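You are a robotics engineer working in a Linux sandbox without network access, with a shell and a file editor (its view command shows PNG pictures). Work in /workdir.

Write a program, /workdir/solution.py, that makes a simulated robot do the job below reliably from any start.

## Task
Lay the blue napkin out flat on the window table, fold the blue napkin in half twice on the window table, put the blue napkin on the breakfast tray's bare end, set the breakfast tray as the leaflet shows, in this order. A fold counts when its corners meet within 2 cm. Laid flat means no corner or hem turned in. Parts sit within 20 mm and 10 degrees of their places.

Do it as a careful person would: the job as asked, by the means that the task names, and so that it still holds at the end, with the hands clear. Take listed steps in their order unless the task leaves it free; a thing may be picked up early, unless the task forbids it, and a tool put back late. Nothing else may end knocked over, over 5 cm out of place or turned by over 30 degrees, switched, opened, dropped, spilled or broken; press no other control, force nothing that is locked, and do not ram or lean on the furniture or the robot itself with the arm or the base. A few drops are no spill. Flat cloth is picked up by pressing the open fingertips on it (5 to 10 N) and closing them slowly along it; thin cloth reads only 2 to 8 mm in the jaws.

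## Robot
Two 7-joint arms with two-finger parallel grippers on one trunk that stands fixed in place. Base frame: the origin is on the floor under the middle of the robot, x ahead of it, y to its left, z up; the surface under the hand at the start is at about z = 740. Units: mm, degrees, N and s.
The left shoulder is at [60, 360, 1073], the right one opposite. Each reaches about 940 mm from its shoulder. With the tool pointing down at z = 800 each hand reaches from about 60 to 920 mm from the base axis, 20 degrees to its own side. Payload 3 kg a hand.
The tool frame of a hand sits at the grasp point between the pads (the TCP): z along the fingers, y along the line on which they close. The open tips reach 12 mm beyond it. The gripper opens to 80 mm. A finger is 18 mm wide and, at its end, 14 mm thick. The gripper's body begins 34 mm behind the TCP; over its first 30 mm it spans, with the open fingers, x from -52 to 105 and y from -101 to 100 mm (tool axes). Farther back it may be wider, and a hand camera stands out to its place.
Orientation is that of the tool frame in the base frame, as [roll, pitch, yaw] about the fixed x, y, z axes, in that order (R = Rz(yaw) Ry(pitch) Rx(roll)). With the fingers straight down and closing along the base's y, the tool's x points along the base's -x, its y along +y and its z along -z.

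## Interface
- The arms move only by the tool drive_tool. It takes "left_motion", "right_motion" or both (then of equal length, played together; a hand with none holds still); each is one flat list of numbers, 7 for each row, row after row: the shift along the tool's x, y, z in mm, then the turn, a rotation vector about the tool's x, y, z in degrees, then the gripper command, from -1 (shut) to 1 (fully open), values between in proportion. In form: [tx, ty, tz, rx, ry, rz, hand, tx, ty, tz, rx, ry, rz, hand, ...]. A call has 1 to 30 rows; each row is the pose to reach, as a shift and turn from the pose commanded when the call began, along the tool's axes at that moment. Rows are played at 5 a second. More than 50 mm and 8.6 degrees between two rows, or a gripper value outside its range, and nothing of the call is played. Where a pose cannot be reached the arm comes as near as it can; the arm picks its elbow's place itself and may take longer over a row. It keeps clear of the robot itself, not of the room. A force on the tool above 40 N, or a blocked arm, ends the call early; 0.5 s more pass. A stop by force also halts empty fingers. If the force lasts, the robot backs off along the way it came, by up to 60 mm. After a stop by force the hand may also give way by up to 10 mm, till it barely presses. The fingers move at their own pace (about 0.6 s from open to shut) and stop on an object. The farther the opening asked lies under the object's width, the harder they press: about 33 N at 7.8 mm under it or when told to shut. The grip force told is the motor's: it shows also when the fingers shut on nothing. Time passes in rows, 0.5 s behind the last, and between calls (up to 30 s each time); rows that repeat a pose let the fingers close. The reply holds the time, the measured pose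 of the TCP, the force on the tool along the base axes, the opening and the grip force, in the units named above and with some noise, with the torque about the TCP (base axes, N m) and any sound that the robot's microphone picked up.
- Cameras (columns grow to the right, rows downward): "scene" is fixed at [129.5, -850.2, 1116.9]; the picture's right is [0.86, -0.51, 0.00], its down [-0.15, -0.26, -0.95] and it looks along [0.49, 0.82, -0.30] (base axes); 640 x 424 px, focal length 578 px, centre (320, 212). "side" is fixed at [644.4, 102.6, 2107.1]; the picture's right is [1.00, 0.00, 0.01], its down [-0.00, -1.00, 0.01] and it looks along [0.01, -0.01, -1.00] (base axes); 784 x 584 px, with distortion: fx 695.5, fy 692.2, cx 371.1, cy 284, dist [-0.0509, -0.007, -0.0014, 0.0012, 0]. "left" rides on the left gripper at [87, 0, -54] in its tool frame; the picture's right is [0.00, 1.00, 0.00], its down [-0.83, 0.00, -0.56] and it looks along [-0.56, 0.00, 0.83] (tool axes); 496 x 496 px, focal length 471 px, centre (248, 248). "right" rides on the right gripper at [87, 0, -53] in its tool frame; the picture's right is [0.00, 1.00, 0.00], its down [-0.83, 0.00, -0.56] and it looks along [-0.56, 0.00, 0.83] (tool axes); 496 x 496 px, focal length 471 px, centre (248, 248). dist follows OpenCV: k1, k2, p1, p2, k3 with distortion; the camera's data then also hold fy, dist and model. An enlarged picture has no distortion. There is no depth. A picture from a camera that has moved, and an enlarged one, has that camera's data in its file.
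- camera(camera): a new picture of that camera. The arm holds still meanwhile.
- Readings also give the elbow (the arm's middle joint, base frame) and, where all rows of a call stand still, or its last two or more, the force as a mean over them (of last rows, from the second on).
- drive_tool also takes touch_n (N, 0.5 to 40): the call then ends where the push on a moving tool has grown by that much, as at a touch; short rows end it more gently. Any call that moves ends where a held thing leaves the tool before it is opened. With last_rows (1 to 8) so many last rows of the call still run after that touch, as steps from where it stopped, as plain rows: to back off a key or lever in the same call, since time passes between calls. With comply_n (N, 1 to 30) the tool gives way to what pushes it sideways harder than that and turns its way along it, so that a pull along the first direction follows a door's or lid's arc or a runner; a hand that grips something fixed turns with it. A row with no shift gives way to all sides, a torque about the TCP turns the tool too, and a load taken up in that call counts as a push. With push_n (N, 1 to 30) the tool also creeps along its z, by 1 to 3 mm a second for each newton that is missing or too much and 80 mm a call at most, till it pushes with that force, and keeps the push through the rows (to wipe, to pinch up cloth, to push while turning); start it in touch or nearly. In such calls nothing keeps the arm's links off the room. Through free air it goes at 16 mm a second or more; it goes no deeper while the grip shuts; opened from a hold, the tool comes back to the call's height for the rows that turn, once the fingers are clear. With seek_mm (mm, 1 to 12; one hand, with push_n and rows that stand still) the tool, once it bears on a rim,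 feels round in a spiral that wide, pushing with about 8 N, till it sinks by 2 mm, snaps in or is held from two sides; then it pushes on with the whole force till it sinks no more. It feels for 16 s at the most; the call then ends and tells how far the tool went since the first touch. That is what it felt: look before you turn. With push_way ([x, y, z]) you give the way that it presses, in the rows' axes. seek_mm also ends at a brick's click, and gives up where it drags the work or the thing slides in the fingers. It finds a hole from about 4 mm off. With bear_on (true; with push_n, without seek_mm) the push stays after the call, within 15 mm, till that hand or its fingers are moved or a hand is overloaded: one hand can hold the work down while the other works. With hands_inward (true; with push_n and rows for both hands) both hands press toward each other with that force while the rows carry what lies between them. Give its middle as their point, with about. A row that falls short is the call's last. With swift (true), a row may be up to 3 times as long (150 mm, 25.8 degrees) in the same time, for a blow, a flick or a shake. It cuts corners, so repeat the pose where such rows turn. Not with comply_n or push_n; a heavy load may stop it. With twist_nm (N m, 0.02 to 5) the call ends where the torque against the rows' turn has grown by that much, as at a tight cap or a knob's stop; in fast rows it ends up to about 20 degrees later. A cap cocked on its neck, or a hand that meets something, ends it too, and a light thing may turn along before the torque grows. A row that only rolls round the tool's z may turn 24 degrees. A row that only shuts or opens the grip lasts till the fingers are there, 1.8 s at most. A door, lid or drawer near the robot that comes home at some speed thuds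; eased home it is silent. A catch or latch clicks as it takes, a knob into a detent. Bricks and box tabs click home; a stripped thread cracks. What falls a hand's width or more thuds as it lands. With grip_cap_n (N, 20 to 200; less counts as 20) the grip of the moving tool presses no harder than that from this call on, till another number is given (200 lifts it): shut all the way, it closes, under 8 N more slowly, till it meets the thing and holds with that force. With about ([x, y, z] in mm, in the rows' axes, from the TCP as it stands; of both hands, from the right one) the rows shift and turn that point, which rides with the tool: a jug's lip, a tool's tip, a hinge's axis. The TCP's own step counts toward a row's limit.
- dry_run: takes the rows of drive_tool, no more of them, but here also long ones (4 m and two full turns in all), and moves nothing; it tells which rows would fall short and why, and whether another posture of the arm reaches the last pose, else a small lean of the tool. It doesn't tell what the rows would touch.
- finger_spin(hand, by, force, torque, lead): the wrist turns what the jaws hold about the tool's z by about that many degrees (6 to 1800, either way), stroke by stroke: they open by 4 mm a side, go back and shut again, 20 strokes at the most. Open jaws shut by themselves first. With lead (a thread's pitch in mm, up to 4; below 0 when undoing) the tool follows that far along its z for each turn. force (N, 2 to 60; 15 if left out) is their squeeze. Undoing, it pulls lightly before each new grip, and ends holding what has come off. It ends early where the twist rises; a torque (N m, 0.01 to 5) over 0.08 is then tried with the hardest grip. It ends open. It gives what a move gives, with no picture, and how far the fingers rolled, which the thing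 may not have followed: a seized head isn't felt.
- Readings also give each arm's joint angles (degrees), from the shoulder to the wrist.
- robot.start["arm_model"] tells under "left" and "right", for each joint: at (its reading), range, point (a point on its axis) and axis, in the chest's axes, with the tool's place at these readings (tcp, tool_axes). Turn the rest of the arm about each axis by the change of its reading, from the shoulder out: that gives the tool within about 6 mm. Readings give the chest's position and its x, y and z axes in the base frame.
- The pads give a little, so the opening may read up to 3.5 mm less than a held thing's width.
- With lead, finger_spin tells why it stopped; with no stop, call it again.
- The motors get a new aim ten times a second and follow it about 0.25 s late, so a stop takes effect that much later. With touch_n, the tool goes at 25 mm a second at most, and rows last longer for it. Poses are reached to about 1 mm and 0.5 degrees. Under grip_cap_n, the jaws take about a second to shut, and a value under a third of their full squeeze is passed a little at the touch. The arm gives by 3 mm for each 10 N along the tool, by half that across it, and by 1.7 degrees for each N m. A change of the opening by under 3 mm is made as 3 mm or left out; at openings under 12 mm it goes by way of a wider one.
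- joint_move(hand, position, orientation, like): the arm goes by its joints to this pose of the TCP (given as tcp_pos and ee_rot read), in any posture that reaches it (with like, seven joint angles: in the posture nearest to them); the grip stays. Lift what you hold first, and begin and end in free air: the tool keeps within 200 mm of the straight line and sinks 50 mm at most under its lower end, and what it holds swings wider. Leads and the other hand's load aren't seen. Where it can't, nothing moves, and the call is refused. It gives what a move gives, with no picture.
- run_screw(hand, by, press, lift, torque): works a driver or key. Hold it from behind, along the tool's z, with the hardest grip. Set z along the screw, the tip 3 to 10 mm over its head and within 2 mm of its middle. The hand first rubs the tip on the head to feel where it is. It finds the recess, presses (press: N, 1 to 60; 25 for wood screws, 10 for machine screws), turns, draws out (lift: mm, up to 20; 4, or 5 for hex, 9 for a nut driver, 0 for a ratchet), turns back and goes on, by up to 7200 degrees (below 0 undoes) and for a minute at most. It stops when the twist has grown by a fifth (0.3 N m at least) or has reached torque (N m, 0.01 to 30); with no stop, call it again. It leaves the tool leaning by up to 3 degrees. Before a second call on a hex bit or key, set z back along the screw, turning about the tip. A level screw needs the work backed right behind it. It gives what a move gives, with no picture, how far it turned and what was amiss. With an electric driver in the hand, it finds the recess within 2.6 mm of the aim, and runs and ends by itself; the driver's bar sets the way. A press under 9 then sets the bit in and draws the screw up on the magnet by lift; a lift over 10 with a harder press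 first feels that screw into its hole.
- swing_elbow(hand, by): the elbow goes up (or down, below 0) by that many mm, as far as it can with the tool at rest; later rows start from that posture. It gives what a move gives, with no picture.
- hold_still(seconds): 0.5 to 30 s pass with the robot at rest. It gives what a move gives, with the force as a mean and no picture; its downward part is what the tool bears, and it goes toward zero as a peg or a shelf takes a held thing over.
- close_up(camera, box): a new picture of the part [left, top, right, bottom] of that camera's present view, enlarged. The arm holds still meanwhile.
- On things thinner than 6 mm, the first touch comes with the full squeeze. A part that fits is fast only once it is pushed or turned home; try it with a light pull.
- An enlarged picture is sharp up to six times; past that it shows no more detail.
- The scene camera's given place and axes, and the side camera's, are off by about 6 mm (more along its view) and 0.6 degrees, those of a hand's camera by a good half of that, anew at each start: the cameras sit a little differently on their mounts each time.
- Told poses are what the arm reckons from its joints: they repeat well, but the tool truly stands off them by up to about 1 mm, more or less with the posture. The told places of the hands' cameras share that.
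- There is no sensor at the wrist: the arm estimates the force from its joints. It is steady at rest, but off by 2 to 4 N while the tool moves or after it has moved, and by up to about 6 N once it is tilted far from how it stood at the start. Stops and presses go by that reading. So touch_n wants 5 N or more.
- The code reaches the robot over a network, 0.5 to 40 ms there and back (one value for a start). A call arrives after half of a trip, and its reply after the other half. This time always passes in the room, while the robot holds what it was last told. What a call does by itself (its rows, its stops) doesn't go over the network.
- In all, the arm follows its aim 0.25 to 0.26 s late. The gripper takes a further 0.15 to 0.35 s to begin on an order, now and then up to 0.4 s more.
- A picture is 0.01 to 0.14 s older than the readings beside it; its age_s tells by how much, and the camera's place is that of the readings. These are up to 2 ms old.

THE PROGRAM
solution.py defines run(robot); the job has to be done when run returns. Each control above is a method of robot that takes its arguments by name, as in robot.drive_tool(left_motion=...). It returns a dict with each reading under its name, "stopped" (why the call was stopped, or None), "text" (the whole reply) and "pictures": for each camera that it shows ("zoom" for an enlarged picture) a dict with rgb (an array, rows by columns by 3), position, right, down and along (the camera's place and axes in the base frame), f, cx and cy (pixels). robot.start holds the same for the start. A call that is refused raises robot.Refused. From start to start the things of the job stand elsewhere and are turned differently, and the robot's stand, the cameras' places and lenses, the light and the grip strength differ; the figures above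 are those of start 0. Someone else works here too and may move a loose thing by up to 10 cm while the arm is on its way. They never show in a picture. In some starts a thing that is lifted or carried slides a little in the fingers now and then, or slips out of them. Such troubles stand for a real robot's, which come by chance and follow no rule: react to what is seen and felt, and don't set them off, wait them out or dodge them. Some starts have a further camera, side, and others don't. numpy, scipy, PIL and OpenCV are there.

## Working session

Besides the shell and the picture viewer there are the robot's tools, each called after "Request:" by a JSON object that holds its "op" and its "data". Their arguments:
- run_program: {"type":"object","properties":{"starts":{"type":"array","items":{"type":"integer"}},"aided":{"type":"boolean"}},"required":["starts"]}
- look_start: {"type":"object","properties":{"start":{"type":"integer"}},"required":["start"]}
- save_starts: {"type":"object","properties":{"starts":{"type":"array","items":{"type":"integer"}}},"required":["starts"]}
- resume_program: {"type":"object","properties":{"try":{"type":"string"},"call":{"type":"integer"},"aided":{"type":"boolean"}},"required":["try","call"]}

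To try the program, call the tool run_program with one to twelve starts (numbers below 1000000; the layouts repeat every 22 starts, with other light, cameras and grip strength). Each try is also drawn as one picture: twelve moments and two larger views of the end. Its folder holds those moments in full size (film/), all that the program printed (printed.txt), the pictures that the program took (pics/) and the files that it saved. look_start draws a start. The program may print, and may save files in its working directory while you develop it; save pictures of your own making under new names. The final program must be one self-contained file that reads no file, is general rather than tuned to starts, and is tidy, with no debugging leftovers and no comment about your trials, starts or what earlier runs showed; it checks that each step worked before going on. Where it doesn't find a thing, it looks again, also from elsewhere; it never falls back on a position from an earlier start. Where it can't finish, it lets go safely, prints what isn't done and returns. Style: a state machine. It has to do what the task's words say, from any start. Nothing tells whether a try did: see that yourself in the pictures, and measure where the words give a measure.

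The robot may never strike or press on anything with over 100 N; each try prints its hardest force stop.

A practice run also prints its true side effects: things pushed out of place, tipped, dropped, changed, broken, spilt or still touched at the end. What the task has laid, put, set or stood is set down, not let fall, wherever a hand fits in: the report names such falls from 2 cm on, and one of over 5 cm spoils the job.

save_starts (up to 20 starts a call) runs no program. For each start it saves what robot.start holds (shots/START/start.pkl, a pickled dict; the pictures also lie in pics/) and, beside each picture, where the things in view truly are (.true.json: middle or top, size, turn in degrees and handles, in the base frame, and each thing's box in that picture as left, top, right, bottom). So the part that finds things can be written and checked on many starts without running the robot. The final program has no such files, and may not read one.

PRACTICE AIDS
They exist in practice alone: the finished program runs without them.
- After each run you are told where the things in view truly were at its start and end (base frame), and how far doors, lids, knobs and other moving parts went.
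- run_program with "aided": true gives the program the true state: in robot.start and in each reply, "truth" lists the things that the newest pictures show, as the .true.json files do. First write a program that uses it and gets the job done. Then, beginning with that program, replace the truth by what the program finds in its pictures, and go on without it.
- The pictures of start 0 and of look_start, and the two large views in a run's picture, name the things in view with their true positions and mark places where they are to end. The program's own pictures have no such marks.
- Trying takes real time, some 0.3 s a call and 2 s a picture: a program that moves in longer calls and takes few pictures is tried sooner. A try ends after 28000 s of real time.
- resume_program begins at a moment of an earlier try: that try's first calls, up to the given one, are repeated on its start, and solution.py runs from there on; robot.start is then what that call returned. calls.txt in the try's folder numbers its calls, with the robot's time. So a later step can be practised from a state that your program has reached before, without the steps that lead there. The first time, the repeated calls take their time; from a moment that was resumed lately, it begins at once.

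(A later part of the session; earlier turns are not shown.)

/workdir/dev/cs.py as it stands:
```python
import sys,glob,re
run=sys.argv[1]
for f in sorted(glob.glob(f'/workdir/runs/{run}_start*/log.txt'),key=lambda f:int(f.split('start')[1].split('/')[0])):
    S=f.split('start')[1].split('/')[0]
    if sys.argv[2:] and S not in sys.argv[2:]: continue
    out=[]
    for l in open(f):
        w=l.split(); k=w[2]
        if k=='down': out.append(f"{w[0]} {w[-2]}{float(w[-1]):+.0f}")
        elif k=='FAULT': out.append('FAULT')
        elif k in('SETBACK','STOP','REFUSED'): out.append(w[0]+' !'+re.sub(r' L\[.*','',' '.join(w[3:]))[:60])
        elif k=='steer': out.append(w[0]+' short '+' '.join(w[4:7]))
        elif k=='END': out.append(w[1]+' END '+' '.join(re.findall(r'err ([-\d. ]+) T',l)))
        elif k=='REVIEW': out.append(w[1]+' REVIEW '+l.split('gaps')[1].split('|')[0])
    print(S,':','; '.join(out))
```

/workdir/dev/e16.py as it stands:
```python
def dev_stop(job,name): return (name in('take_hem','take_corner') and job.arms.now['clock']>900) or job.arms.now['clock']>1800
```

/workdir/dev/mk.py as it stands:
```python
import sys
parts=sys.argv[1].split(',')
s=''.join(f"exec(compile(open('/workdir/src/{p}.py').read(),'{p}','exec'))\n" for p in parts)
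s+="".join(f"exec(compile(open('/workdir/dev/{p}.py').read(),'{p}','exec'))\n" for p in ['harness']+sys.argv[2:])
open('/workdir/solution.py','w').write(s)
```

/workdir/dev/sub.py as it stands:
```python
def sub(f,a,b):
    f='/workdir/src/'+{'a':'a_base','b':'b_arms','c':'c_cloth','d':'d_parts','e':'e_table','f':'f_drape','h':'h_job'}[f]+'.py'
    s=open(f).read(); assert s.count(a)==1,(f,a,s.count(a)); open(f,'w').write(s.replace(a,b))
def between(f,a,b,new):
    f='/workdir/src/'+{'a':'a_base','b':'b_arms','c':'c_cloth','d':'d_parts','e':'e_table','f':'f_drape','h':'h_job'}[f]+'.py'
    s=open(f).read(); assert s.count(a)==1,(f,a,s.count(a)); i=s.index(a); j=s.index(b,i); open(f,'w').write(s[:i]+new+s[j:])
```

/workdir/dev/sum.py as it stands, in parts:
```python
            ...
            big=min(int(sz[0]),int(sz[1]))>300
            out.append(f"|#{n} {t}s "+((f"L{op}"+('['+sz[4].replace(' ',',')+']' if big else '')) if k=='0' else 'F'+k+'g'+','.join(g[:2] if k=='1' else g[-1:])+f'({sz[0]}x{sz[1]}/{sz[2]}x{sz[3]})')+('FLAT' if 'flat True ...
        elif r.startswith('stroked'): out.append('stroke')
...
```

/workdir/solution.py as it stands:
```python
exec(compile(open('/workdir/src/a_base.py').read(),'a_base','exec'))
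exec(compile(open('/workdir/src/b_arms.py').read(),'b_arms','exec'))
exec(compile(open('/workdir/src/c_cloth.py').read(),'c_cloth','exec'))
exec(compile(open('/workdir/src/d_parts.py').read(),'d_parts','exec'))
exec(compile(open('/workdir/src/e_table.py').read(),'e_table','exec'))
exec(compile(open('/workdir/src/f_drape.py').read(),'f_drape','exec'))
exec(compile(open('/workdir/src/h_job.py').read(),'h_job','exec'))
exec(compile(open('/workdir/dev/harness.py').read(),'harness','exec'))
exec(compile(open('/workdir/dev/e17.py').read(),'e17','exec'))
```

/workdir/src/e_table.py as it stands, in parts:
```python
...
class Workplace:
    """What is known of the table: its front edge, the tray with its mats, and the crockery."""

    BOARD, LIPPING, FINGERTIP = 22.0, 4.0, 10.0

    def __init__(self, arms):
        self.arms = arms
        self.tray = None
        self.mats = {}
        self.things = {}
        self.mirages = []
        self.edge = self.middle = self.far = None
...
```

Request:
{"op": "run_program", "data": {"starts": [222,236,13], "aided": true}}

```text
start 222: the program ran to its end; ended at 17 s after 15 calls; force stops 0; side effects: none; picture: runs/055_start222/film.png
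truly, at the start (base frame, mm): blue napkin middle [734.0, -50.0, 761.0], its own corners [[727.0, -28.0, 741.0], [821.0, 9.0, 746.0], [679.0, -101.0, 744.0], [627.0, -83.0, 742.0]], 20% lying open; window table top [925.0, -50.0, 740.0], turned -90.0 degrees; breakfast tray's bare end top [673.0, 275.0, 747.0], turned -90.0 degrees; coffee bowl middle [765.0, -325.0, 782.0], turned -90.0 degrees; egg cup middle [823.0, -480.0, 767.0], turned -172.0 degrees; butter pot middle [653.0, -498.0, 760.0], turned 151.0 degrees; boiled egg middle [715.0, -420.0, 780.0], turned -90.0 degrees; butter pot lid middle [632.0, -405.0, 767.0], turned -90.0 degrees; breakfast tray middle [745.0, 275.0, 750.0], turned -90.0 degrees; crockery board middle [710.0, -360.0, 751.0], turned -90.0 degrees
truly, at the end (base frame, mm): blue napkin middle [734.0, -50.0, 761.0], its own corners [[727.0, -28.0, 741.0], [821.0, 9.0, 746.0], [679.0, -101.0, 744.0], [627.0, -83.0, 742.0]], 20% lying open; window table top [925.0, -50.0, 740.0], turned -90.0 degrees; breakfast tray's bare end top [673.0, 275.0, 747.0], turned -90.0 degrees; coffee bowl middle [765.0, -325.0, 782.0], turned -90.0 degrees; egg cup middle [823.0, -480.0, 767.0], turned -172.0 degrees; butter pot middle [653.0, -498.0, 760.0], turned 151.0 degrees; boiled egg middle [715.0, -420.0, 780.0], turned -90.0 degrees; butter pot lid middle [632.0, -405.0, 767.0], turned -90.0 degrees; breakfast tray middle [745.0, 275.0, 750.0], turned -90.0 degrees; crockery board middle [710.0, -360.0, 751.0], turned -90.0 degrees

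start 236: the program ran to its end; ended at 17 s after 15 calls; force stops 0; side effects: none; picture: runs/055_start236/film.png
truly, at the start (base frame, mm): blue napkin middle [752.0, 150.0, 760.0], its own corners [[763.0, 183.0, 741.0], [830.0, 225.0, 742.0], [713.0, 99.0, 755.0], [647.0, 91.0, 752.0]], 21% lying open; window table top [925.0, 150.0, 740.0], turned -90.0 degrees; breakfast tray's bare end top [673.0, 475.0, 747.0], turned -90.0 degrees; coffee bowl middle [771.0, -129.0, 782.0], turned -90.0 degrees; egg cup middle [597.0, -281.0, 767.0], turned 108.0 degrees; butter pot middle [590.0, -30.0, 760.0], turned 33.0 degrees; boiled egg middle [720.0, -224.0, 780.0], turned -90.0 degrees; butter pot lid middle [629.0, -188.0, 767.0], turned -145.0 degrees; crockery board middle [715.0, -164.0, 751.0], turned -90.0 degrees
truly, at the end (base frame, mm): blue napkin middle [752.0, 150.0, 760.0], its own corners [[763.0, 183.0, 741.0], [830.0, 225.0, 742.0], [713.0, 99.0, 755.0], [647.0, 91.0, 752.0]], 21% lying open; window table top [925.0, 150.0, 740.0], turned -90.0 degrees; breakfast tray's bare end top [673.0, 475.0, 747.0], turned -90.0 degrees; coffee bowl middle [771.0, -129.0, 782.0], turned -90.0 degrees; egg cup middle [597.0, -281.0, 767.0], turned 108.0 degrees; butter pot middle [590.0, -30.0, 760.0], turned 33.0 degrees; boiled egg middle [720.0, -224.0, 780.0], turned -90.0 degrees; butter pot lid middle [629.0, -188.0, 767.0], turned -145.0 degrees; breakfast tray middle [745.0, 475.0, 750.0], turned -90.0 degrees; crockery board middle [715.0, -164.0, 751.0], turned -90.0 degrees

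start 13: the program ran to its end; ended at 17 s after 15 calls; force stops 0; side effects: none; picture: runs/055_start13/film.png
truly, at the start (base frame, mm): blue napkin middle [748.0, 146.0, 760.0], its own corners [[712.0, 177.0, 741.0], [801.0, 240.0, 742.0], [715.0, 94.0, 754.0], [677.0, 50.0, 750.0]], 20% lying open; window table top [925.0, 150.0, 740.0], turned -90.0 degrees; breakfast tray's bare end top [673.0, 475.0, 747.0], turned -90.0 degrees; coffee bowl middle [765.0, -125.0, 782.0], turned -90.0 degrees; egg cup middle [781.0, -317.0, 761.0], turned 28.0 degrees; butter pot middle [560.0, -155.0, 760.0], turned -169.0 degrees; boiled egg middle [715.0, -220.0, 780.0], turned -90.0 degrees; butter pot lid middle [648.0, -133.0, 767.0], turned -157.0 degrees; crockery board middle [710.0, -160.0, 751.0], turned -90.0 degrees; breakfast tray middle [745.0, 475.0, 750.0], turned -90.0 degrees
truly, at the end (base frame, mm): blue napkin middle [748.0, 146.0, 760.0], its own corners [[712.0, 177.0, 741.0], [801.0, 240.0, 742.0], [715.0, 94.0, 754.0], [677.0, 50.0, 750.0]], 20% lying open; window table top [925.0, 150.0, 740.0], turned -90.0 degrees; breakfast tray's bare end top [673.0, 475.0, 747.0], turned -90.0 degrees; coffee bowl middle [765.0, -125.0, 782.0], turned -90.0 degrees; egg cup middle [781.0, -317.0, 761.0], turned 28.0 degrees; butter pot middle [560.0, -155.0, 760.0], turned -169.0 degrees; boiled egg middle [715.0, -220.0, 780.0], turned -90.0 degrees; butter pot lid middle [648.0, -133.0, 767.0], turned -157.0 degrees; breakfast tray middle [745.0, 475.0, 750.0], turned -90.0 degrees; crockery board middle [710.0, -160.0, 751.0], turned -90.0 degrees
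```

```bash
cd /workdir; grep -h -v crockery runs/055_*/log.txt | cut -c1-150
```

```text
#4 2s edge 522.0
#8 5s edge 527.0
#11 14s felt [511.9 414.1 737.7] [-3.1  1.6 -0.1] None
#15 17s survey edge 525.9 mid 152 lane 160
#4 2s edge 522.0
#8 4s edge 523.0
#11 13s felt [511.3 217.3 738. ] [-0.2 -0.1 -0.2] None
#15 17s survey edge 525.3 mid -46 lane -38
#4 2s edge 534.0
#8 4s edge 531.0
#11 13s felt [511.3 416.6 738.4] [ 0.6 -0.4  0.7] None
#15 17s survey edge 525.3 mid 152 lane 175
```

```bash
cd /workdir && python - <<'EOF'
exec(open('/workdir/dev/sub.py').read())
sub('e','BOARD, LIPPING, FINGERTIP = 22.0, 4.0, 10.0','BOARD, LIPPING, FINGERTIP = 22.0, 3.5, 10.0')
EOF
echo "def dev_stop(job,name): return (name in('take_hem','take_corner') and job.arms.now['clock']>1300) or job.arms.now['clock']>2000" > dev/e16.py
sed -i "s/g=re.search(r'gaps (\[\\\\d \]\*)',r).group(1).split() or \['?'\]/g=re.search(r'gaps ([\\\\d ]*)',r).group(1).split() or ['?']; sh=(re.findall(r'short (-?\\\\d+)',r) or [''])[0]/; s/+f'({sz\[0\]}x{sz\[1\]}\/{sz\[2\]}x{sz\[3\]})')/+f's{sh}')/" dev/sum.py; python dev/sum.py 054 13
python dev/mk.py a_base,b_arms,c_cloth,d_parts,e_table,f_drape,h_job e16; cp -r src /tmp/src_056
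```

```text
13 |#15 18s L.2 d285/96/324 |#31 56s L.27 d305/117/92 |#47 85s L.27 d389/54/124 side124 open.35 taut268 toward.83 |#82 158s L.76 slid.97 |#89 170s L.97[10,-2,3,-2] stroke |#98 187s L.97[2,0,2,-2]FLAT |#123 242s F1g5,7s |#155 299s F1g5,6s |#180 356s F2g7s |#199 390s F2g9s |#221 437s FTg9s |#229 447s FTg8s
```

Request:
{"op": "run_program", "data": {"starts": [230,231,232,234,237,238,240,244,258,243], "aided": true}}

```text
start 230: the program ran to its end; ended at 1322 s after 676 calls; force stops 0; side effects: none; picture: runs/056_start230/film.png
truly, at the start (base frame, mm): blue napkin middle [746.0, 95.0, 759.0], its own corners [[741.0, 127.0, 741.0], [785.0, 195.0, 752.0], [724.0, 35.0, 741.0], [676.0, 9.0, 741.0]], 20% lying open; window table top [925.0, 100.0, 740.0], turned -90.0 degrees; breakfast tray's bare end top [673.0, 425.0, 747.0], turned -90.0 degrees; coffee bowl middle [765.0, -175.0, 782.0], turned -90.0 degrees; egg cup middle [766.0, -341.0, 761.0], turned 29.0 degrees; butter pot middle [552.0, -203.0, 760.0], turned 63.0 degrees; boiled egg middle [715.0, -270.0, 780.0], turned -90.0 degrees; butter pot lid middle [632.0, -255.0, 767.0], turned -90.0 degrees; crockery board middle [710.0, -210.0, 751.0], turned -90.0 degrees
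truly, at the end (base frame, mm): blue napkin middle [567.0, 88.0, 738.0], its own corners [[677.0, 98.0, 741.0], [523.0, -8.0, 744.0], [489.0, -34.0, 672.0], [524.0, 256.0, 697.0]], 43% lying open; window table top [925.0, 100.0, 740.0], turned -90.0 degrees; breakfast tray's bare end top [673.0, 425.0, 747.0], turned -90.0 degrees; coffee bowl middle [764.0, -180.0, 782.0], turned -95.0 degrees; egg cup middle [766.0, -341.0, 761.0], turned 29.0 degrees; butter pot middle [552.0, -203.0, 760.0], turned 63.0 degrees; boiled egg middle [715.0, -270.0, 780.0], turned -90.0 degrees; butter pot lid middle [632.0, -255.0, 767.0], turned -90.0 degrees; crockery board middle [710.0, -210.0, 751.0], turned -90.0 degrees
lay_toward: the napkin has slipped out
take_corner: the pinch has missed the napkin

start 231: the program ran to its end; ended at 1305 s after 637 calls; force stops 0; side effects: none; picture: runs/056_start231/film.png
truly, at the start (base frame, mm): blue napkin middle [676.0, 100.0, 760.0], its own corners [[670.0, 132.0, 741.0], [707.0, 206.0, 748.0], [666.0, 22.0, 741.0], [593.0, 22.0, 743.0]], 21% lying open; window table top [925.0, 100.0, 740.0], turned -90.0 degrees; breakfast tray's bare end top [673.0, 425.0, 747.0], turned -90.0 degrees; coffee bowl middle [765.0, -175.0, 782.0], turned -90.0 degrees; egg cup middle [685.0, -358.0, 761.0], turned -110.0 degrees; butter pot middle [545.0, -193.0, 760.0], turned -151.0 degrees; boiled egg middle [715.0, -270.0, 780.0], turned -90.0 degrees; butter pot lid middle [642.0, -263.0, 767.0], turned -139.0 degrees; crockery board middle [710.0, -210.0, 751.0], turned -90.0 degrees; breakfast tray middle [745.0, 425.0, 750.0], turned -90.0 degrees
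truly, at the end (base frame, mm): blue napkin middle [761.0, 235.0, 750.0], its own corners [[864.0, 186.0, 743.0], [671.0, 206.0, 740.0], [675.0, 164.0, 741.0], [841.0, 213.0, 750.0]], 28% lying open; window table top [925.0, 100.0, 740.0], turned -90.0 degrees; breakfast tray's bare end top [673.0, 425.0, 747.0], turned -90.0 degrees; coffee bowl middle [768.0, -199.0, 782.0], turned -94.0 degrees; egg cup middle [685.0, -358.0, 761.0], turned -110.0 degrees; butter pot middle [545.0, -193.0, 760.0], turned -151.0 degrees; boiled egg middle [715.0, -270.0, 780.0], turned -90.0 degrees; butter pot lid middle [642.0, -263.0, 767.0], turned -139.0 degrees; crockery board middle [710.0, -210.0, 751.0], turned -90.0 degrees
take_neighbour: no place on the napkin's rim can be pinched
take_neighbour: no place on the napkin's rim can be pinched
fold_once: the jaws have not got the hem flat

start 232: the program ran to its end; ended at 624 s after 356 calls; force stops 0; side effects: none; picture: runs/056_start232/film.png
truly, at the start (base frame, mm): blue napkin middle [743.0, 76.0, 761.0], its own corners [[742.0, 99.0, 741.0], [833.0, 126.0, 750.0], [690.0, 36.0, 741.0], [637.0, 81.0, 745.0]], 19% lying open; window table top [925.0, 50.0, 740.0], turned -90.0 degrees; breakfast tray's bare end top [673.0, 375.0, 747.0], turned -90.0 degrees; coffee bowl middle [765.0, -225.0, 782.0], turned -90.0 degrees; egg cup middle [845.0, -383.0, 761.0], turned -50.0 degrees; butter pot middle [572.0, -167.0, 767.0], turned -28.0 degrees; boiled egg middle [715.0, -320.0, 780.0], turned -90.0 degrees; butter pot lid middle [626.0, -289.0, 767.0], turned 85.0 degrees; crockery board middle [710.0, -260.0, 751.0], turned -90.0 degrees; breakfast tray middle [745.0, 375.0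, 750.0], turned -90.0 degrees
truly, at the end (base frame, mm): blue napkin middle [666.0, 375.0, 749.0], its own corners [[588.0, 294.0, 748.0], [587.0, 300.0, 752.0], [583.0, 297.0, 751.0], [586.0, 292.0, 751.0]], 27% lying open; window table top [925.0, 50.0, 740.0], turned -90.0 degrees; breakfast tray's bare end top [673.0, 375.0, 747.0], turned -90.0 degrees; coffee bowl middle [853.0, 429.0, 777.0], turned -90.0 degrees; egg cup middle [884.0, 306.0, 768.0], turned 11.0 degrees; butter pot middle [806.0, 311.0, 767.0], turned -27.0 degrees; boiled egg middle [884.0, 306.0, 795.0], turned -59.0 degrees; butter pot lid middle [806.0, 311.0, 795.0], turned 84.0 degrees; breakfast tray middle [745.0, 375.0, 750.0], turned -90.0 degrees; crockery board middle [710.0, -260.0, 751.0], turned -90.0 degrees
set_part: the fingers met something at the butter pot

start 234: the program ran to its end; ended at 986 s after 518 calls; force stops 0; side effects: none; picture: runs/056_start234/film.png
truly, at the start (base frame, mm): blue napkin middle [774.0, 54.0, 759.0], its own corners [[782.0, 84.0, 741.0], [830.0, 149.0, 749.0], [733.0, 0.0, 752.0], [704.0, -36.0, 749.0]], 17% lying open; window table top [925.0, 50.0, 740.0], turned -90.0 degrees; breakfast tray's bare end top [673.0, 375.0, 747.0], turned -90.0 degrees; coffee bowl middle [765.0, -225.0, 782.0], turned -90.0 degrees; egg cup middle [800.0, -378.0, 767.0], turned -107.0 degrees; butter pot middle [707.0, -409.0, 760.0], turned 106.0 degrees; boiled egg middle [715.0, -320.0, 780.0], turned -90.0 degrees; butter pot lid middle [643.0, -258.0, 767.0], turned 80.0 degrees; breakfast tray middle [745.0, 375.0, 750.0], turned -90.0 degrees; crockery board middle [710.0, -260.0, 751.0], turned -90.0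 degrees
truly, at the end (base frame, mm): blue napkin middle [667.0, 375.0, 750.0], its own corners [[588.0, 294.0, 748.0], [584.0, 304.0, 759.0], [581.0, 301.0, 753.0], [586.0, 295.0, 753.0]], 26% lying open; window table top [925.0, 50.0, 740.0], turned -90.0 degrees; breakfast tray's bare end top [673.0, 375.0, 747.0], turned -90.0 degrees; coffee bowl middle [852.0, 426.0, 777.0], turned -88.0 degrees; egg cup middle [882.0, 306.0, 768.0], turned -5.0 degrees; butter pot middle [807.0, 306.0, 767.0], turned 106.0 degrees; boiled egg middle [883.0, 306.0, 793.0], turned -95.0 degrees; butter pot lid middle [806.0, 306.0, 795.0], turned 80.0 degrees; breakfast tray middle [745.0, 375.0, 750.0], turned -90.0 degrees; crockery board middle [710.0, -260.0, 751.0], turned -90.0 degrees
take_neighbour: no place on the napkin's rim can be pinched

start 237: the program ran to its end; ended at 728 s after 387 calls; force stops 0; side effects: none; picture: runs/056_start237/film.png
truly, at the start (base frame, mm): blue napkin middle [724.0, 178.0, 759.0], its own corners [[720.0, 205.0, 741.0], [766.0, 282.0, 751.0], [693.0, 138.0, 753.0], [658.0, 84.0, 757.0]], 18% lying open; window table top [925.0, 150.0, 740.0], turned -90.0 degrees; breakfast tray's bare end top [673.0, 475.0, 747.0], turned -90.0 degrees; coffee bowl middle [765.0, -125.0, 782.0], turned -90.0 degrees; egg cup middle [814.0, -273.0, 769.0], turned -158.0 degrees; butter pot middle [571.0, -84.0, 766.0], turned -85.0 degrees; boiled egg middle [715.0, -220.0, 780.0], turned -90.0 degrees; butter pot lid middle [625.0, -229.0, 767.0], turned 86.0 degrees; crockery board middle [710.0, -160.0, 751.0], turned -90.0 degrees; breakfast tray middle [745.0, 475.0, 750.0], turned -90.0 degrees
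truly, at the end (base frame, mm): blue napkin middle [673.0, 471.0, 750.0], its own corners [[596.0, 388.0, 748.0], [592.0, 390.0, 748.0], [589.0, 395.0, 748.0], [591.0, 398.0, 750.0]], 26% lying open; window table top [925.0, 150.0, 740.0], turned -90.0 degrees; breakfast tray's bare end top [673.0, 475.0, 747.0], turned -90.0 degrees; coffee bowl middle [853.0, 528.0, 777.0], turned -30.0 degrees; egg cup middle [881.0, 408.0, 768.0], turned -96.0 degrees; butter pot middle [806.0, 409.0, 767.0], turned -85.0 degrees; boiled egg middle [881.0, 407.0, 793.0], turned -97.0 degrees; butter pot lid middle [805.0, 410.0, 795.0], turned 86.0 degrees; breakfast tray middle [745.0, 475.0, 750.0], turned -90.0 degrees; crockery board middle [711.0, -161.0, 751.0], turned -90.0 degrees
fold_once: the jaws have not got the hem flat

start 238: the program ran to its end; ended at 1527 s after 794 calls; force stops 0; side effects: none; picture: runs/056_start238/film.png
truly, at the start (base frame, mm): blue napkin middle [712.0, 45.0, 757.0], its own corners [[698.0, 82.0, 742.0], [768.0, 139.0, 759.0], [676.0, -24.0, 741.0], [629.0, -14.0, 741.0]], 22% lying open; window table top [925.0, 50.0, 740.0], turned -90.0 degrees; breakfast tray's bare end top [673.0, 375.0, 747.0], turned -90.0 degrees; coffee bowl middle [765.0, -225.0, 782.0], turned -90.0 degrees; egg cup middle [794.0, -353.0, 773.0], turned 167.0 degrees; butter pot middle [642.0, -394.0, 760.0], turned 21.0 degrees; boiled egg middle [715.0, -320.0, 780.0], turned -90.0 degrees; butter pot lid middle [632.0, -305.0, 767.0], turned -90.0 degrees; breakfast tray middle [745.0, 375.0, 750.0], turned -90.0 degrees
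truly, at the end (base frame, mm): blue napkin middle [667.0, 379.0, 750.0], its own corners [[581.0, 301.0, 748.0], [586.0, 301.0, 749.0], [588.0, 299.0, 753.0], [590.0, 306.0, 748.0]], 25% lying open; window table top [925.0, 50.0, 740.0], turned -90.0 degrees; breakfast tray's bare end top [673.0, 375.0, 747.0], turned -90.0 degrees; coffee bowl middle [850.0, 423.0, 777.0], turned -85.0 degrees; egg cup middle [879.0, 305.0, 768.0], turned 137.0 degrees; butter pot middle [804.0, 305.0, 767.0], turned 21.0 degrees; boiled egg middle [879.0, 304.0, 795.0], turned -91.0 degrees; butter pot lid middle [804.0, 305.0, 795.0], turned -60.0 degrees; breakfast tray middle [745.0, 375.0, 750.0], turned -90.0 degrees; crockery board middle [710.0, -260.0, 751.0], turned -90.0 degrees
take_neighbour: no place on the napkin's rim can be pinched
set_part: the bowl is not where it was

start 240: the program ran to its end; ended at 1755 s after 1018 calls; force stops 0; side effects: napkin on the floor; picture: runs/056_start240/film.png
truly, at the start (base frame, mm): blue napkin middle [765.0, -26.0, 758.0], its own corners [[758.0, 8.0, 741.0], [855.0, 34.0, 743.0], [709.0, -93.0, 741.0], [655.0, -81.0, 754.0]], 21% lying open; window table top [925.0, -50.0, 740.0], turned -90.0 degrees; breakfast tray's bare end top [673.0, 275.0, 747.0], turned -90.0 degrees; coffee bowl middle [765.0, -325.0, 782.0], turned -90.0 degrees; egg cup middle [790.0, -515.0, 761.0], turned -173.0 degrees; butter pot middle [575.0, -247.0, 760.0], turned -71.0 degrees; boiled egg middle [715.0, -420.0, 780.0], turned -90.0 degrees; butter pot lid middle [632.0, -405.0, 767.0], turned -90.0 degrees; breakfast tray middle [745.0, 275.0, 750.0], turned -90.0 degrees
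truly, at the end (base frame, mm): blue napkin middle [497.0, -134.0, 14.0], its own corners [[465.0, -185.0, 1.0], [520.0, 33.0, 9.0], [485.0, -217.0, 1.0], [433.0, -307.0, 20.0]], 33% lying open; window table top [925.0, -50.0, 740.0], turned -90.0 degrees; breakfast tray's bare end top [673.0, 275.0, 747.0], turned -90.0 degrees; coffee bowl middle [765.0, -325.0, 782.0], turned -90.0 degrees; egg cup middle [790.0, -515.0, 761.0], turned -173.0 degrees; butter pot middle [575.0, -247.0, 760.0], turned -71.0 degrees; boiled egg middle [715.0, -420.0, 780.0], turned -90.0 degrees; butter pot lid middle [632.0, -405.0, 767.0], turned -90.0 degrees; breakfast tray middle [745.0, 275.0, 750.0], turned -90.0 degrees; crockery board middle [710.0, -360.0, 751.0], turned -90.0 degrees
t_napkin: the napkin is not in sight
inspect_napkin: the napkin is not in sight
inspect_napkin: the napkin is not in sight
inspect_napkin: the napkin is not in sight
inspect_napkin: the napkin is not in sight
inspect_napkin: the napkin is not in sight
inspect_napkin: the napkin is not in sight
inspect_napkin: the napkin is not in sight
inspect_napkin: the napkin is not in sight
inspect_napkin: the napkin is not in sight
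inspect_napkin: the napkin is not in sight
inspect_napkin: the napkin is not in sight
inspect_napkin: the napkin is not in sight
inspect_napkin: the napkin is not in sight
inspect_napkin: the napkin is not in sight
inspect_napkin: the napkin is not in sight
inspect_napkin: the napkin is not in sight
inspect_napkin: the napkin is not in sight
inspect_napkin: the napkin is not in sight
inspect_napkin: the napkin is not in sight
inspect_napkin: the napkin is not in sight
inspect_napkin: the napkin is not in sight
inspect_napkin: the napkin is not in sight
inspect_napkin: the napkin is not in sight
inspect_napkin: the napkin is not in sight
inspect_napkin: the napkin is not in sight
inspect_napkin: the napkin is not in sight
inspect_napkin: the napkin is not in sight
inspect_napkin: the napkin is not in sight
inspect_napkin: the napkin is not in sight
inspect_napkin: the napkin is not in sight
inspect_napkin: the napkin is not in sight
inspect_napkin: the napkin is not in sight
inspect_napkin: the napkin is not in sight
inspect_napkin: the napkin is not in sight
inspect_napkin: the napkin is not in sight
inspect_napkin: the napkin is not in sight
inspect_napkin: the napkin is not in sight
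inspect_napkin: the napkin is not in sight
inspect_napkin: the napkin is not in sight
inspect_napkin: the napkin is not in sight
inspect_napkin: the napkin is not in sight
inspect_napkin: the napkin is not in sight
inspect_napkin: the napkin is not in sight
inspect_napkin: the napkin is not in sight
inspect_napkin: the napkin is not in sight
inspect_napkin: the napkin is not in sight
inspect_napkin: the napkin is not in sight
inspect_napkin: the napkin is not in sight
inspect_napkin: the napkin is not in sight
inspect_napkin: the napkin is not in sight
inspect_napkin: the napkin is not in sight
inspect_napkin: the napkin is not in sight
Not done: lay the napkin out flat; fold the napkin twice; put the napkin on the tray; set the bowl in its place; set the egg cup in its place; set the egg in its place; set the butter pot in its place; set the lid in its place

start 244: the program ran to its end; ended at 708 s after 414 calls; force stops 0; side effects: none; picture: runs/056_start244/film.png
truly, at the start (base frame, mm): blue napkin middle [734.0, -50.0, 761.0], its own corners [[727.0, -28.0, 741.0], [821.0, 9.0, 746.0], [679.0, -101.0, 744.0], [627.0, -83.0, 742.0]], 20% lying open; window table top [925.0, -50.0, 740.0], turned -90.0 degrees; breakfast tray's bare end top [673.0, 275.0, 747.0], turned -90.0 degrees; coffee bowl middle [765.0, -325.0, 782.0], turned -90.0 degrees; egg cup middle [823.0, -480.0, 767.0], turned -172.0 degrees; butter pot middle [653.0, -498.0, 760.0], turned 151.0 degrees; boiled egg middle [715.0, -420.0, 780.0], turned -90.0 degrees; butter pot lid middle [632.0, -405.0, 767.0], turned -90.0 degrees; breakfast tray middle [745.0, 275.0, 750.0], turned -90.0 degrees
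truly, at the end (base frame, mm): blue napkin middle [664.0, 272.0, 749.0], its own corners [[587.0, 190.0, 748.0], [582.0, 194.0, 754.0], [580.0, 192.0, 752.0], [582.0, 191.0, 748.0]], 26% lying open; window table top [925.0, -50.0, 740.0], turned -90.0 degrees; breakfast tray's bare end top [673.0, 275.0, 747.0], turned -90.0 degrees; coffee bowl middle [852.0, 328.0, 777.0], turned -91.0 degrees; egg cup middle [883.0, 207.0, 768.0], turned -171.0 degrees; butter pot middle [803.0, 210.0, 767.0], turned -124.0 degrees; boiled egg middle [883.0, 207.0, 795.0], turned -89.0 degrees; butter pot lid middle [802.0, 210.0, 795.0], turned -92.0 degrees; breakfast tray middle [745.0, 275.0, 750.0], turned -90.0 degrees; crockery board middle [710.0, -360.0, 751.0], turned -90.0 degrees
set_part: there is no room to grasp the egg cup
set_part: neither hand can take the egg cup
set_part: neither hand can take the egg cup
set_part: neither hand can take the egg cup
set_part: the part has slipped out

start 258: the program ran to its end; ended at 1306 s after 644 calls; force stops 0; side effects: none; picture: runs/056_start258/film.png
truly, at the start (base frame, mm): blue napkin middle [752.0, 150.0, 760.0], its own corners [[763.0, 183.0, 741.0], [830.0, 225.0, 742.0], [713.0, 99.0, 755.0], [647.0, 91.0, 752.0]], 21% lying open; window table top [925.0, 150.0, 740.0], turned -90.0 degrees; breakfast tray's bare end top [673.0, 475.0, 747.0], turned -90.0 degrees; coffee bowl middle [771.0, -129.0, 782.0], turned -90.0 degrees; egg cup middle [597.0, -281.0, 767.0], turned 108.0 degrees; butter pot middle [590.0, -30.0, 760.0], turned 33.0 degrees; boiled egg middle [720.0, -224.0, 780.0], turned -90.0 degrees; butter pot lid middle [629.0, -188.0, 767.0], turned -145.0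 degrees; crockery board middle [715.0, -164.0, 751.0], turned -90.0 degrees; breakfast tray middle [745.0, 475.0, 750.0], turned -90.0 degrees
truly, at the end (base frame, mm): blue napkin middle [797.0, 200.0, 745.0], its own corners [[841.0, 246.0, 742.0], [691.0, 165.0, 742.0], [811.0, -15.0, 743.0], [637.0, 261.0, 743.0]], 50% lying open; window table top [925.0, 150.0, 740.0], turned -90.0 degrees; breakfast tray's bare end top [673.0, 475.0, 747.0], turned -90.0 degrees; coffee bowl middle [771.0, -129.0, 782.0], turned -90.0 degrees; egg cup middle [597.0, -281.0, 767.0], turned 108.0 degrees; butter pot middle [590.0, -30.0, 760.0], turned 33.0 degrees; boiled egg middle [720.0, -224.0, 780.0], turned -90.0 degrees; butter pot lid middle [629.0, -188.0, 767.0], turned -145.0 degrees; crockery board middle [715.0, -164.0, 751.0], turned -90.0 degrees
smooth_corner: the hands cannot get at the napkin's corner
smooth_corner: the hands cannot get at the napkin's corner
take_neighbour: no place on the napkin's rim can be pinched
take_neighbour: no place on the napkin's rim can be pinched

start 243: the program ran to its end; ended at 779 s after 435 calls; force stops 0; side effects: none; picture: runs/056_start243/film.png
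truly, at the start (base frame, mm): blue napkin middle [705.0, 59.0, 760.0], its own corners [[712.0, 94.0, 741.0], [781.0, 141.0, 746.0], [658.0, 7.0, 751.0], [604.0, 1.0, 752.0]], 21% lying open; window table top [925.0, 50.0, 740.0], turned -90.0 degrees; breakfast tray's bare end top [673.0, 375.0, 747.0], turned -90.0 degrees; coffee bowl middle [765.0, -225.0, 782.0], turned -90.0 degrees; egg cup middle [561.0, -219.0, 761.0], turned 165.0 degrees; butter pot middle [663.0, -400.0, 760.0], turned -74.0 degrees; boiled egg middle [715.0, -320.0, 780.0], turned -90.0 degrees; butter pot lid middle [632.0, -305.0, 767.0], turned -90.0 degrees; crockery board middle [710.0, -260.0, 751.0], turned -90.0 degrees; breakfast tray middle [745.0, 375.0, 750.0], turned -90.0 degrees
truly, at the end (base frame, mm): blue napkin middle [672.0, 377.0, 750.0], its own corners [[588.0, 296.0, 748.0], [590.0, 299.0, 749.0], [592.0, 294.0, 757.0], [594.0, 304.0, 748.0]], 26% lying open; window table top [925.0, 50.0, 740.0], turned -90.0 degrees; breakfast tray's bare end top [673.0, 375.0, 747.0], turned -90.0 degrees; coffee bowl middle [846.0, 427.0, 777.0], turned -86.0 degrees; egg cup middle [879.0, 305.0, 768.0], turned -105.0 degrees; butter pot middle [801.0, 308.0, 767.0], turned -73.0 degrees; boiled egg middle [879.0, 305.0, 795.0], turned -90.0 degrees; butter pot lid middle [801.0, 308.0, 795.0], turned -90.0 degrees; breakfast tray middle [745.0, 375.0, 750.0], turned -90.0 degrees; crockery board middle [710.0, -260.0, 751.0], turned -90.0 degrees
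truly, parts that move: brown carton left bottom flap turns from 90 (shut) to 0 (open) degrees: 0 at the start, 0 to 0 on the way, 0 at the end; brown carton front bottom flap turns from 90 (shut) to 0 (open) degrees: 0 at the start, 0 to 0 on the way, 0 at the end; brown carton back bottom flap turns from 90 (shut) to 0 (open) degrees: 0 at the start, 0 to 0 on the way, 0 at the end; brown carton right bottom flap turns from 90 (shut) to 0 (open) degrees: -0 at the start, -0 to -0 on the way, -0 at the end
take_neighbour: no place on the napkin's rim can be pinched
set_part: the fingers met something at the egg cup
```

```bash
cd /workdir && python dev/sum.py 056 && python dev/cs.py 056; grep -h -A12 EXC runs/056_*/log.txt | head -30
```

```text
230 |#17 22s L.2 d332/85/91 |#34 52s L.31 d404/90/122 side122 open.6 SB: has slipped out |#67 122s L.56 322,35 taut262 toward.87 |#82 154s L.8 slid.97 |#89 167s L.98[10,6,9,10]FLAT |#114 222s F1g7,16s13 |#146 280s F1g7,15s12 |#171 334s F2g23s12 |#190 369s F2g23s16 miss SB:the pinch has missed |#197 379s L.26 d203/101/108 |#213 408s L.2 d342/80/109 |#229 439s L.29 d395/79/99 side99 open.46 taut263 toward.88 |#265 517s L.81 slid.88 |#272 530s L.82 slid.92 |#281 551s L.92[8,8,27,9] d376/97/186 side186 open.66 taut260 toward.9 |#318 627s L.84 slid.96 |#327 646s L.97[8,12,7,8] 325,0 307,180 taut252 toward.91 |#341 674s L.83 slid.97 |#348 686s L.96[8,13,7,10] |#373 741s F1g11,12s11 332,180 328,0 taut273 away.5 |#387 766s L.53 265,-13 232,174 d389/61/106 side106 open.39 miss taut259 toward.39 |#430 847s L.31 d235/77/95 |#446 876s L.21 d269/50/104 |#462 906s L.2 d302/94/95 |#478 936s L.25 d281/67/108 |#494 965s L.24 d330/101/206 |#510 995s L.34 d303/64/107 |#526 1023s L.29 d329/100/186 |#542 1052s L.32 d306/64/107 |#558 1082s L.3 d333/76/204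 |#574 1111s L.34 d322/81/108 |#590 1140s L.34 d362/117/225 side195 open.69 taut245 toward.88 |#627 1216s L.81 slid.96 |#636 1237s L.96[9,9,7,14] |#661 1292s F1g8,9s10 325,2 taut268 toward.5 |#676 1322s L.43
231 |#17 22s L.21 d357/77/243 side183 open.34 SB:no pl |#44 76s L.37 d355/76/147 side147 open.23 SB:no pl |#71 132s L.25 d304/81/135 |#87 161s L.28 d383/101/108 side108 open.5 taut264 toward.81 |#124 237s L.76 slid.98 |#131 254s L.98[6,13,6,8] d391/97/242 side182 open.6 taut290 toward.42 |#170 331s L.43 d326/118/127 |#187 369s L.42 d358/98/312 side162 open.67 taut252 toward.89 |#223 445s L.79 slid.96 |#232 467s L.96[6,17,9,15] d367/100/171 side171 open.5 taut218 toward.76 |#269 549s L.71 slid.94 |#279 576s L.95[7,15,8,16] SB:the jaws have not got the hem flat |#298 617s L.95[5,8,8,6] slid.95 |#305 630s L.95[7,17,8,17] 298,180 266,0 taut233 toward.85 |#319 657s L.8 slid.98 |#329 681s L.98[7,15,7,11] |#358 742s F1g14,22s12 341,-175 295,3 taut288 away.49 |#373 770s L.52 317,-175 262,13 taut290 toward.4 |#393 804s L.41 d258/48/106 |#410 837s L.21 d382/69/100 side100 open.52 taut261 toward.81 |#448 917s L.79 slid.95 |#455 934s L.96[9,12,10,9]FLAT |#486 1002s F1g5,11s7 332,-179 332,-3 taut273 away.43 |#500 1028s L.48 320,-2 d269/125/110 |#516 1062s L.26 d349/54/110 side110 open.46 taut228 toward.83 |#555 1140s L.81 slid.97 |#564 1162s L.97[12,8,9,6] |#589 1216s F1g5,16s11 |#621 1274s F1g5,16s14 d304/90/298 |#637 1305s L.28
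232 |#17 22s L.19 d283/94/192 |#33 54s L.26 d387/75/196 side196 open.62 taut262 toward.83 |#70 128s L.77 slid.97 |#77 141s L.98[6,7,7,8]FLAT |#106 201s F1g6,17s12 |#138 259s F1g5,12s13 |#163 314s F2g11s2 |#182 349s F2g10s3 |#204 392s FTg8s17 SB:the fingers met something at the b
234 |#17 24s L.17 d277/91/100 |#33 55s L.22 d389/60/109 side109 open.33 taut256 toward.45 |#71 132s L.37 d402/55/179 side179 open.48 taut255 toward.67 |#109 209s L.62 d295/80/95 |#127 244s L.25 d388/71/150 side150 open.49 taut257 toward.88 |#163 315s L.79 slid.96 |#170 332s L.96[10,10,16,6] d366/101/163 side163 open.45 SB:no pl |#198 387s L.48 d290/81/149 |#214 419s L.29 d353/70/215 side185 open.58 taut250 toward.78 |#250 493s L.7 slid.98 |#257 507s L.98[6,5,7,10]FLAT |#282 562s F1g7,10s7 |#314 620s F1g7,10s1 |#339 674s F2g15s0 |#358 710s F2g12s4 |#380 753s FTg15s13
237 |#17 26s L.18 d247/93/109 |#33 56s L.22 d211/66/108 |#49 86s L.13 d322/103/152 |#65 118s L.38 d371/93/161 side131 open.54 taut240 toward.85 |#101 194s L.8 slid.96 |#108 207s L.96[6,5,7,12] stroke |#117 223s L.98[6,5,7,8]FLAT SB:the jaws have not got the hem flat |#136 263s L.96[6,5,6,6] slid.97 |#143 275s L.97[5,6,7,9]FLAT |#168 329s F1g6,6s1 |#200 387s F1g6,6s2 |#225 446s F2g13s3 |#244 482s F2g11s2 |#266 528s FTg11s12
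238 |#17 23s L.22 d305/90/139 |#34 58s L.29 d390/92/209 side209 open.57 taut234 toward.72 |#71 130s L.69 slid.86 |#78 142s L.87 293,0 264,180 taut234 toward.79 |#92 170s L.71 slid.9 |#100 188s L.9 322,0 235,-177 taut270 toward.82 |#116 221s L.75 slid.89 |#123 235s L.89[8,6,15,7] 311,-5 238,180 d406/56/182 side182 open.23 SB:no pl |#150 288s L.23 d392/52/87 side87 open.38 taut228 toward.41 |#187 360s L.38 d383/65/183 side183 open.54 taut236 toward.83 |#227 446s L.84 slid.93 |#234 464s L.93[9,9,5,20] stroke |#243 480s L.94[15,9,5,7] stroke |#252 497s L.96[9,9,6,7]FLAT |#277 552s F1g9,18s8 |#310 612s F1g8,17s12 |#335 667s F2g18s13 |#354 702s F2g20s15 d241/96/106 |#370 736s L.23 d333/109/250 |#386 766s L.43 d260/109/108 |#402 802s L.23 d244/75/107 |#419 832s L.16 d375/60/107 side107 open.43 taut233 toward.83 |#455 908s L.75 slid.96 |#464 927s L.95[10,13,6,7] d373/77/109 side109 open.39 taut237 toward.88 |#502 1000s L.84 slid.95 |#509 1018s L.95[10,12,6,9]FLAT |#538 1078s F1g4,15s11 |#570 1136s F1g4,15s9 |#595 1191s F2g14s10 |#614 1226s F2g14s11 |#636 1270s FTg10s13 SB:the bowl is not where it was
240 |#17 23s L.21 d321/90/105 |#34 54s L.3 d388/93/172 side172 open.65 taut259 toward.92 |#70 125s L.84 slid.99 |#77 138s L.99[10,7,5,10]FLAT |#102 193s F1g4,5s2 SB:the hands cannot get at |#129 239s F1g3,4s1 SB:the hands cannot get at |#156 286s F1g2,4s1 SB:the hands cannot get at |#184 336s F1g2,4s1 332,178 326,-1 taut249 away.45 |#197 361s L.48 309,-3 d296/92/105 |#215 399s L.26 d313/110/106 |#231 432s L.32 d318/72/96 |#247 464s L.26 miss SB:the pinch has missed |#254 474s L.26 miss SB:the pinch has missed |#261 484s L.26 miss SB:the pinch has missed |#268 494s L.26 d375/77/104 side104 open.31 taut270 toward.38 |#305 573s L.34 d197/108/108 |#322 606s L.12 d151/45/109 |#338 637s L.15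 d286/76/106 |#354 673s L.27 miss SB:the pinch has missed |#361 683s L.27 miss SB:the pinch has missed |#368 693s L.27 d366/64/163 side163 open.46 taut220 toward.86 |#405 768s L.8 slid.95 |#414 787s L.95[14,8,12,9] stroke |#423 804s L.96[7,8,12,8] 326,-1 312,-178 taut259 away.85 |#438 832s L.88[9,20,19,9] 319,-2 d381/96/201 side201 open.67 taut252 toward.9 |#474 906s L.82 slid.94 |#481 923s L.94[8,12,13,51] SB:the hands cannot get at 's corner |#482 923s L.94[8,12,14,50] 303,-179 243,1 taut217 toward.79 |#498 957s L.75 slid.97 |#505 971s L.97[6,12,14,7] |#530 1026s F1g8,9s16 341,-180 324,-1 taut278 away.43 |#544 1053s L.48 321,3 d289/96/289 |#560 1083s L.24 d270/88/104 |#576 1114s L.23 d295/115/94 |#592 1144s L.28 d314/73/110 |#608 1177s L.29 d366/68/106 side106 open.5 taut285 toward.85 |#647 1253s L.72 slid.95 |#656 1273s L.95[9,7,15,9] d376/106/154 side154 open.41 taut262 toward.34 SB: is not in sight SB: is not in sight SB: is not in sight SB: is not in sight SB: is not in sight SB: is not in sight SB: is not in sight SB: is not in sight SB: is not in sight SB: is not in sight SB: is not in sight SB: is not in sight SB: is not in sight SB: is not in sight SB: is not in sight SB: is not in sight SB: is not in sight SB: is not in sight SB: is not in sight SB: is not in sight SB: is not in sight SB: is not in sight SB: is not in sight SB: is not in sight SB: is not in sight SB: is not in sight SB: is not in sight SB: is not in sight SB: is not in sight SB: is not in sight SB: is not in sight SB: is not in sight SB: is not in sight SB: is not in sight SB: is not in sight SB: is not in sight SB: is not in sight SB: is not in sight SB: is not in sight SB: is not in sight SB: is not in sight SB: is not in sight SB: is not in sight SB: is not in sight SB: is not in sight SB: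 is not in sight SB: is not in sight SB: is not in sight SB: is not in sight SB: is not in sight SB: is not in sight SB: is not in sight SB: is not in sight SB: is not in sight SB: is not in sight SB: is not in sight SB: is not in sight SB: is not in sight SB: is not in sight SB: is not in sight SB: is not in sight SB: is not in sight SB: is not in sight SB: is not in sight SB: is not in sight SB: is not in sight SB: is not in sight SB: is not in sight SB: is not in sight SB: is not in sight SB: is not in sight SB: is not in sight SB: is not in sight SB: is not in sight SB: is not in sight SB: is not in sight SB: is not in sight SB: is not in sight SB: is not in sight SB: is not in sight SB: is not in sight SB: is not in sight
243 |#17 22s L.21 d358/58/107 side107 open.43 SB:no pl |#44 76s L.42 d275/117/109 |#60 106s L.28 d302/95/108 |#76 137s L.31 d305/86/98 |#92 168s L.28 d317/97/133 |#108 197s L.33 d404/81/101 side101 open.43 taut255 toward.89 |#144 268s L.83 slid.98 |#151 280s L.98[7,8,6,7]FLAT |#180 341s F1g9,10s3 |#212 399s F1g9,10s2 |#238 455s F2g12s9 |#257 490s F2g10s3 |#279 535s FTg14s3 |#287 545s FTg14s4 SB:the fingers met something at the e
244 |#17 24s L.2 d379/84/217 side217 open.53 miss taut235 toward.67 |#62 112s L.65 slid.85 |#69 126s L.86 311,2 261,-177 taut250 toward.9 |#84 157s L.81 slid.98 |#93 175s L.98[7,7,7,7]FLAT |#118 231s F1g7,12s4 |#150 287s F1g7,7s1 |#176 345s F2g12s2 |#195 379s F2g8s3 |#217 422s FTg9s4 SB:there is no room to grasp the egg SB:neither hand can take the egg cup SB:neither hand can take the egg cup SB:neither hand can take the egg cup SB:the part has slipped out
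258 |#17 24s L.21 d289/94/141 |#33 56s L.3 d393/96/200 side140 open.52 taut250 toward.92 |#69 130s L.84 slid.97 |#78 151s L.97[9,5,7,45] slid.97 |#87 172s L.98[10,6,7,47] SB:the hands cannot get at 's corner |#88 172s L.98[10,6,7,47] SB:the hands cannot get at 's corner |#89 172s L.98[10,5,7,47] 326,179 272,-1 taut235 toward.82 |#103 201s L.79 slid.97 |#112 222s L.97[7,5,6,7]FLAT |#141 284s F1g12,20s11 |#173 341s F1g13,17s11 |#198 400s F2g19s12 d285/91/170 |#214 430s L.22 d266/131/106 |#230 460s L.23 d248/89/94 |#246 494s L.22 d279/112/140 |#262 524s L.3 d302/107/94 |#278 556s L.26 d293/91/103 |#294 586s L.25 d375/90/207 side147 open.51 SB:no pl |#321 642s L.51 327,28 taut268 toward.91 |#336 674s L.81 slid.95 |#345 695s L.95[5,8,11,9] 313,-1 266,177 taut251 toward.91 |#360 726s L.83 slid.95 |#369 747s L.95[7,8,11,10]FLAT |#394 800s F1g3,11s7 |#426 859s F1g3,9s6 |#451 916s F2g16s14 d282/110/120 |#467 945s L.3 d296/115/97 |#483 981s L.29 d379/99/175 side115 open.66 taut252 toward.92 |#519 1056s L.84 slid.98 |#528 1077s L.98[11,11,5,10]FLAT |#553 1132s F1g7,17s9 |#585 1190s F1g9,16s8 d304/80/140 |#601 1220s L.27 d309/95/245 |#617 1249s L.3 d374/80/101 side101 open.42 SB:no pl |#644 1306s L.5
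230 : #60 !stopped in row 8 (right hand): the held thing left the tool;; #60 !the napkin has slipped out; #195 !the pinch has missed the napkin
231 : #37 !no place on the napkin's rim can be pinched; #64 !no place on the napkin's rim can be pinched; #296 !the jaws have not got the hem flat
232 : #216 short -1 -1 -7; #218 bowl-1; #227 short 0 -1 -9; #229 bowl-0; #245 cup-1; #256 cup-0; #272 egg-1; #285 egg+5; #305 !the fingers met something at the butter pot; #319 pot-1; #335 lid+0; #348 lid-2; 623s REVIEW  4 5 6 7 7 8 
234 : #191 !no place on the napkin's rim can be pinched; #392 short 0 -1 -7; #394 bowl+1; #403 short -2 0 -9; #405 bowl-0; #425 cup+1; #436 cup-0; #452 egg+0; #465 egg+7; #481 pot-0; #492 pot+0; #510 lid-1; 984s REVIEW  5 7 8 11 11 15 
237 : #134 !the jaws have not got the hem flat; #222 !left it found no way there; nothing moved; #278 short -1 0 -8; #280 bowl+0; #298 cup-0; #309 cup-1; #325 egg-0; #338 egg+6; #357 pot-2; #376 lid-1; 727s REVIEW  4 4 6 8 10 11 
238 : #143 !no place on the napkin's rim can be pinched; #648 short -1 -1 -7; #650 bowl-0; #655 !the bowl is not where it was; #670 short -2 0 -7; #672 bowl-0; #688 cup-1; #699 cup-1; #715 egg-0; #728 egg+5; #744 pot-1; #755 pot-1; #771 lid+0; #784 lid-2; 1526s REVIEW  5 5 6 9 9 10 
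240 : #127 !the hands cannot get at the napkin; #154 !the hands cannot get at the napkin; #182 !the hands cannot get at the napkin; #252 !the pinch has missed the napkin; #259 !the pinch has missed the napkin; #266 !the pinch has missed the napkin; #359 !the pinch has missed the napkin; #366 !the pinch has missed the napkin; #481 !the hands cannot get at the napkin's corner; #694 !the napkin is not in sight; #698 !the napkin is not in sight; #702 !the napkin is not in sight; #706 !the napkin is not in sight; #710 !the napkin is not in sight; #714 !the napkin is not in sight; #718 !the napkin is not in sight; #722 !the napkin is not in sight; #726 !the napkin is not in sight; #730 !the napkin is not in sight; #734 !the napkin is not in sight; #738 !the napkin is not in sight; #742 !the napkin is not in sight; #746 !the napkin is not in sight; #750 !the napkin is not in sight; #754 !the napkin is not in sight; #758 !the napkin is not in sight; #762 !the napkin is not in sight; #766 !the napkin is not in sight; #770 !the napkin is not in sight; #774 !the napkin is not in sight; #778 !the napkin is not in sight; #782 !the napkin is not in sight; #786 !the napkin is not in sight; #790 !the napkin is not in sight; #794 !the napkin is not in sight; #798 !the napkin is not in sight; #802 !the napkin is not in sight; #806 !the napkin is not in sight; #810 !the napkin is not in sight; #814 !the napkin is not in sight; #818 !the napkin is not in sight; #822 !the napkin is not in sight; #826 !the napkin is not in sight; #830 !the napkin is not in sight; #834 !the napkin is not in sight; #838 !the napkin is not in sight; #842 !the napkin is not in sight; #846 !the napkin is not in sight; #850 !the napkin is not in sight; #854 !the napkin is not in sight; #858 !the napkin is not in sight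; #862 !the napkin is not in sight; #866 !the napkin is not in sight; #870 !the napkin is not in sight; #874 !the napkin is not in sight; #878 !the napkin is not in sight; #882 !the napkin is not in sight; #886 !the napkin is not in sight; #890 !the napkin is not in sight; #894 !the napkin is not in sight; #898 !the napkin is not in sight; #902 !the napkin is not in sight; #906 !the napkin is not in sight; #910 !the napkin is not in sight; #914 !the napkin is not in sight; #918 !the napkin is not in sight; #922 !the napkin is not in sight; #926 !the napkin is not in sight; #930 !the napkin is not in sight; #934 !the napkin is not in sight; #938 !the napkin is not in sight; #942 !the napkin is not in sight; #946 !the napkin is not in sight; #950 !the napkin is not in sight; #954 !the napkin is not in sight; #958 !the napkin is not in sight; #962 !the napkin is not in sight; #966 !the napkin is not in sight; #970 !the napkin is not in sight; #974 !the napkin is not in sight; #978 !the napkin is not in sight; #982 !the napkin is not in sight; #986 !the napkin is not in sight; #990 !the napkin is not in sight; #994 !the napkin is not in sight; #998 !the napkin is not in sight; #1002 !the napkin is not in sight; #1006 !the napkin is not in sight; #1010 !the napkin is not in sight; #1014 !the napkin is not in sight; #1018 !the napkin is not in sight
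243 : #37 !no place on the napkin's rim can be pinched; #301 bowl+0; #310 short 0 1 -6; #312 bowl-1; #326 !the fingers met something at the egg cup; #340 cup-1; #356 egg-0; #369 egg+6; #385 pot-1; #398 pot-1; #414 lid+1; #427 lid-2; 777s REVIEW  4 6 10 10 10 14 
244 : #231 bowl-1; #240 short -1 0 -7; #242 bowl+1; #260 cup+1; #269 !there is no room to grasp the egg cup; #275 !neither hand can take the egg cup; #282 !neither hand can take the egg cup; #287 !neither hand can take the egg cup; #303 cup-0; #319 egg+0; #332 egg+8; #346 !stopped in row 5 (right hand): the held thing left the tool;; #348 !the part has slipped out; #364 pot-1; #375 pot-1; #391 lid+3; #406 lid-2; 708s REVIEW  3 5 5 7 8 9 
258 : #87 !the hands cannot get at the napkin's corner; #88 !the hands cannot get at the napkin's corner; #314 !no place on the napkin's rim can be pinched; #637 !no place on the napkin's rim can be pinched
```

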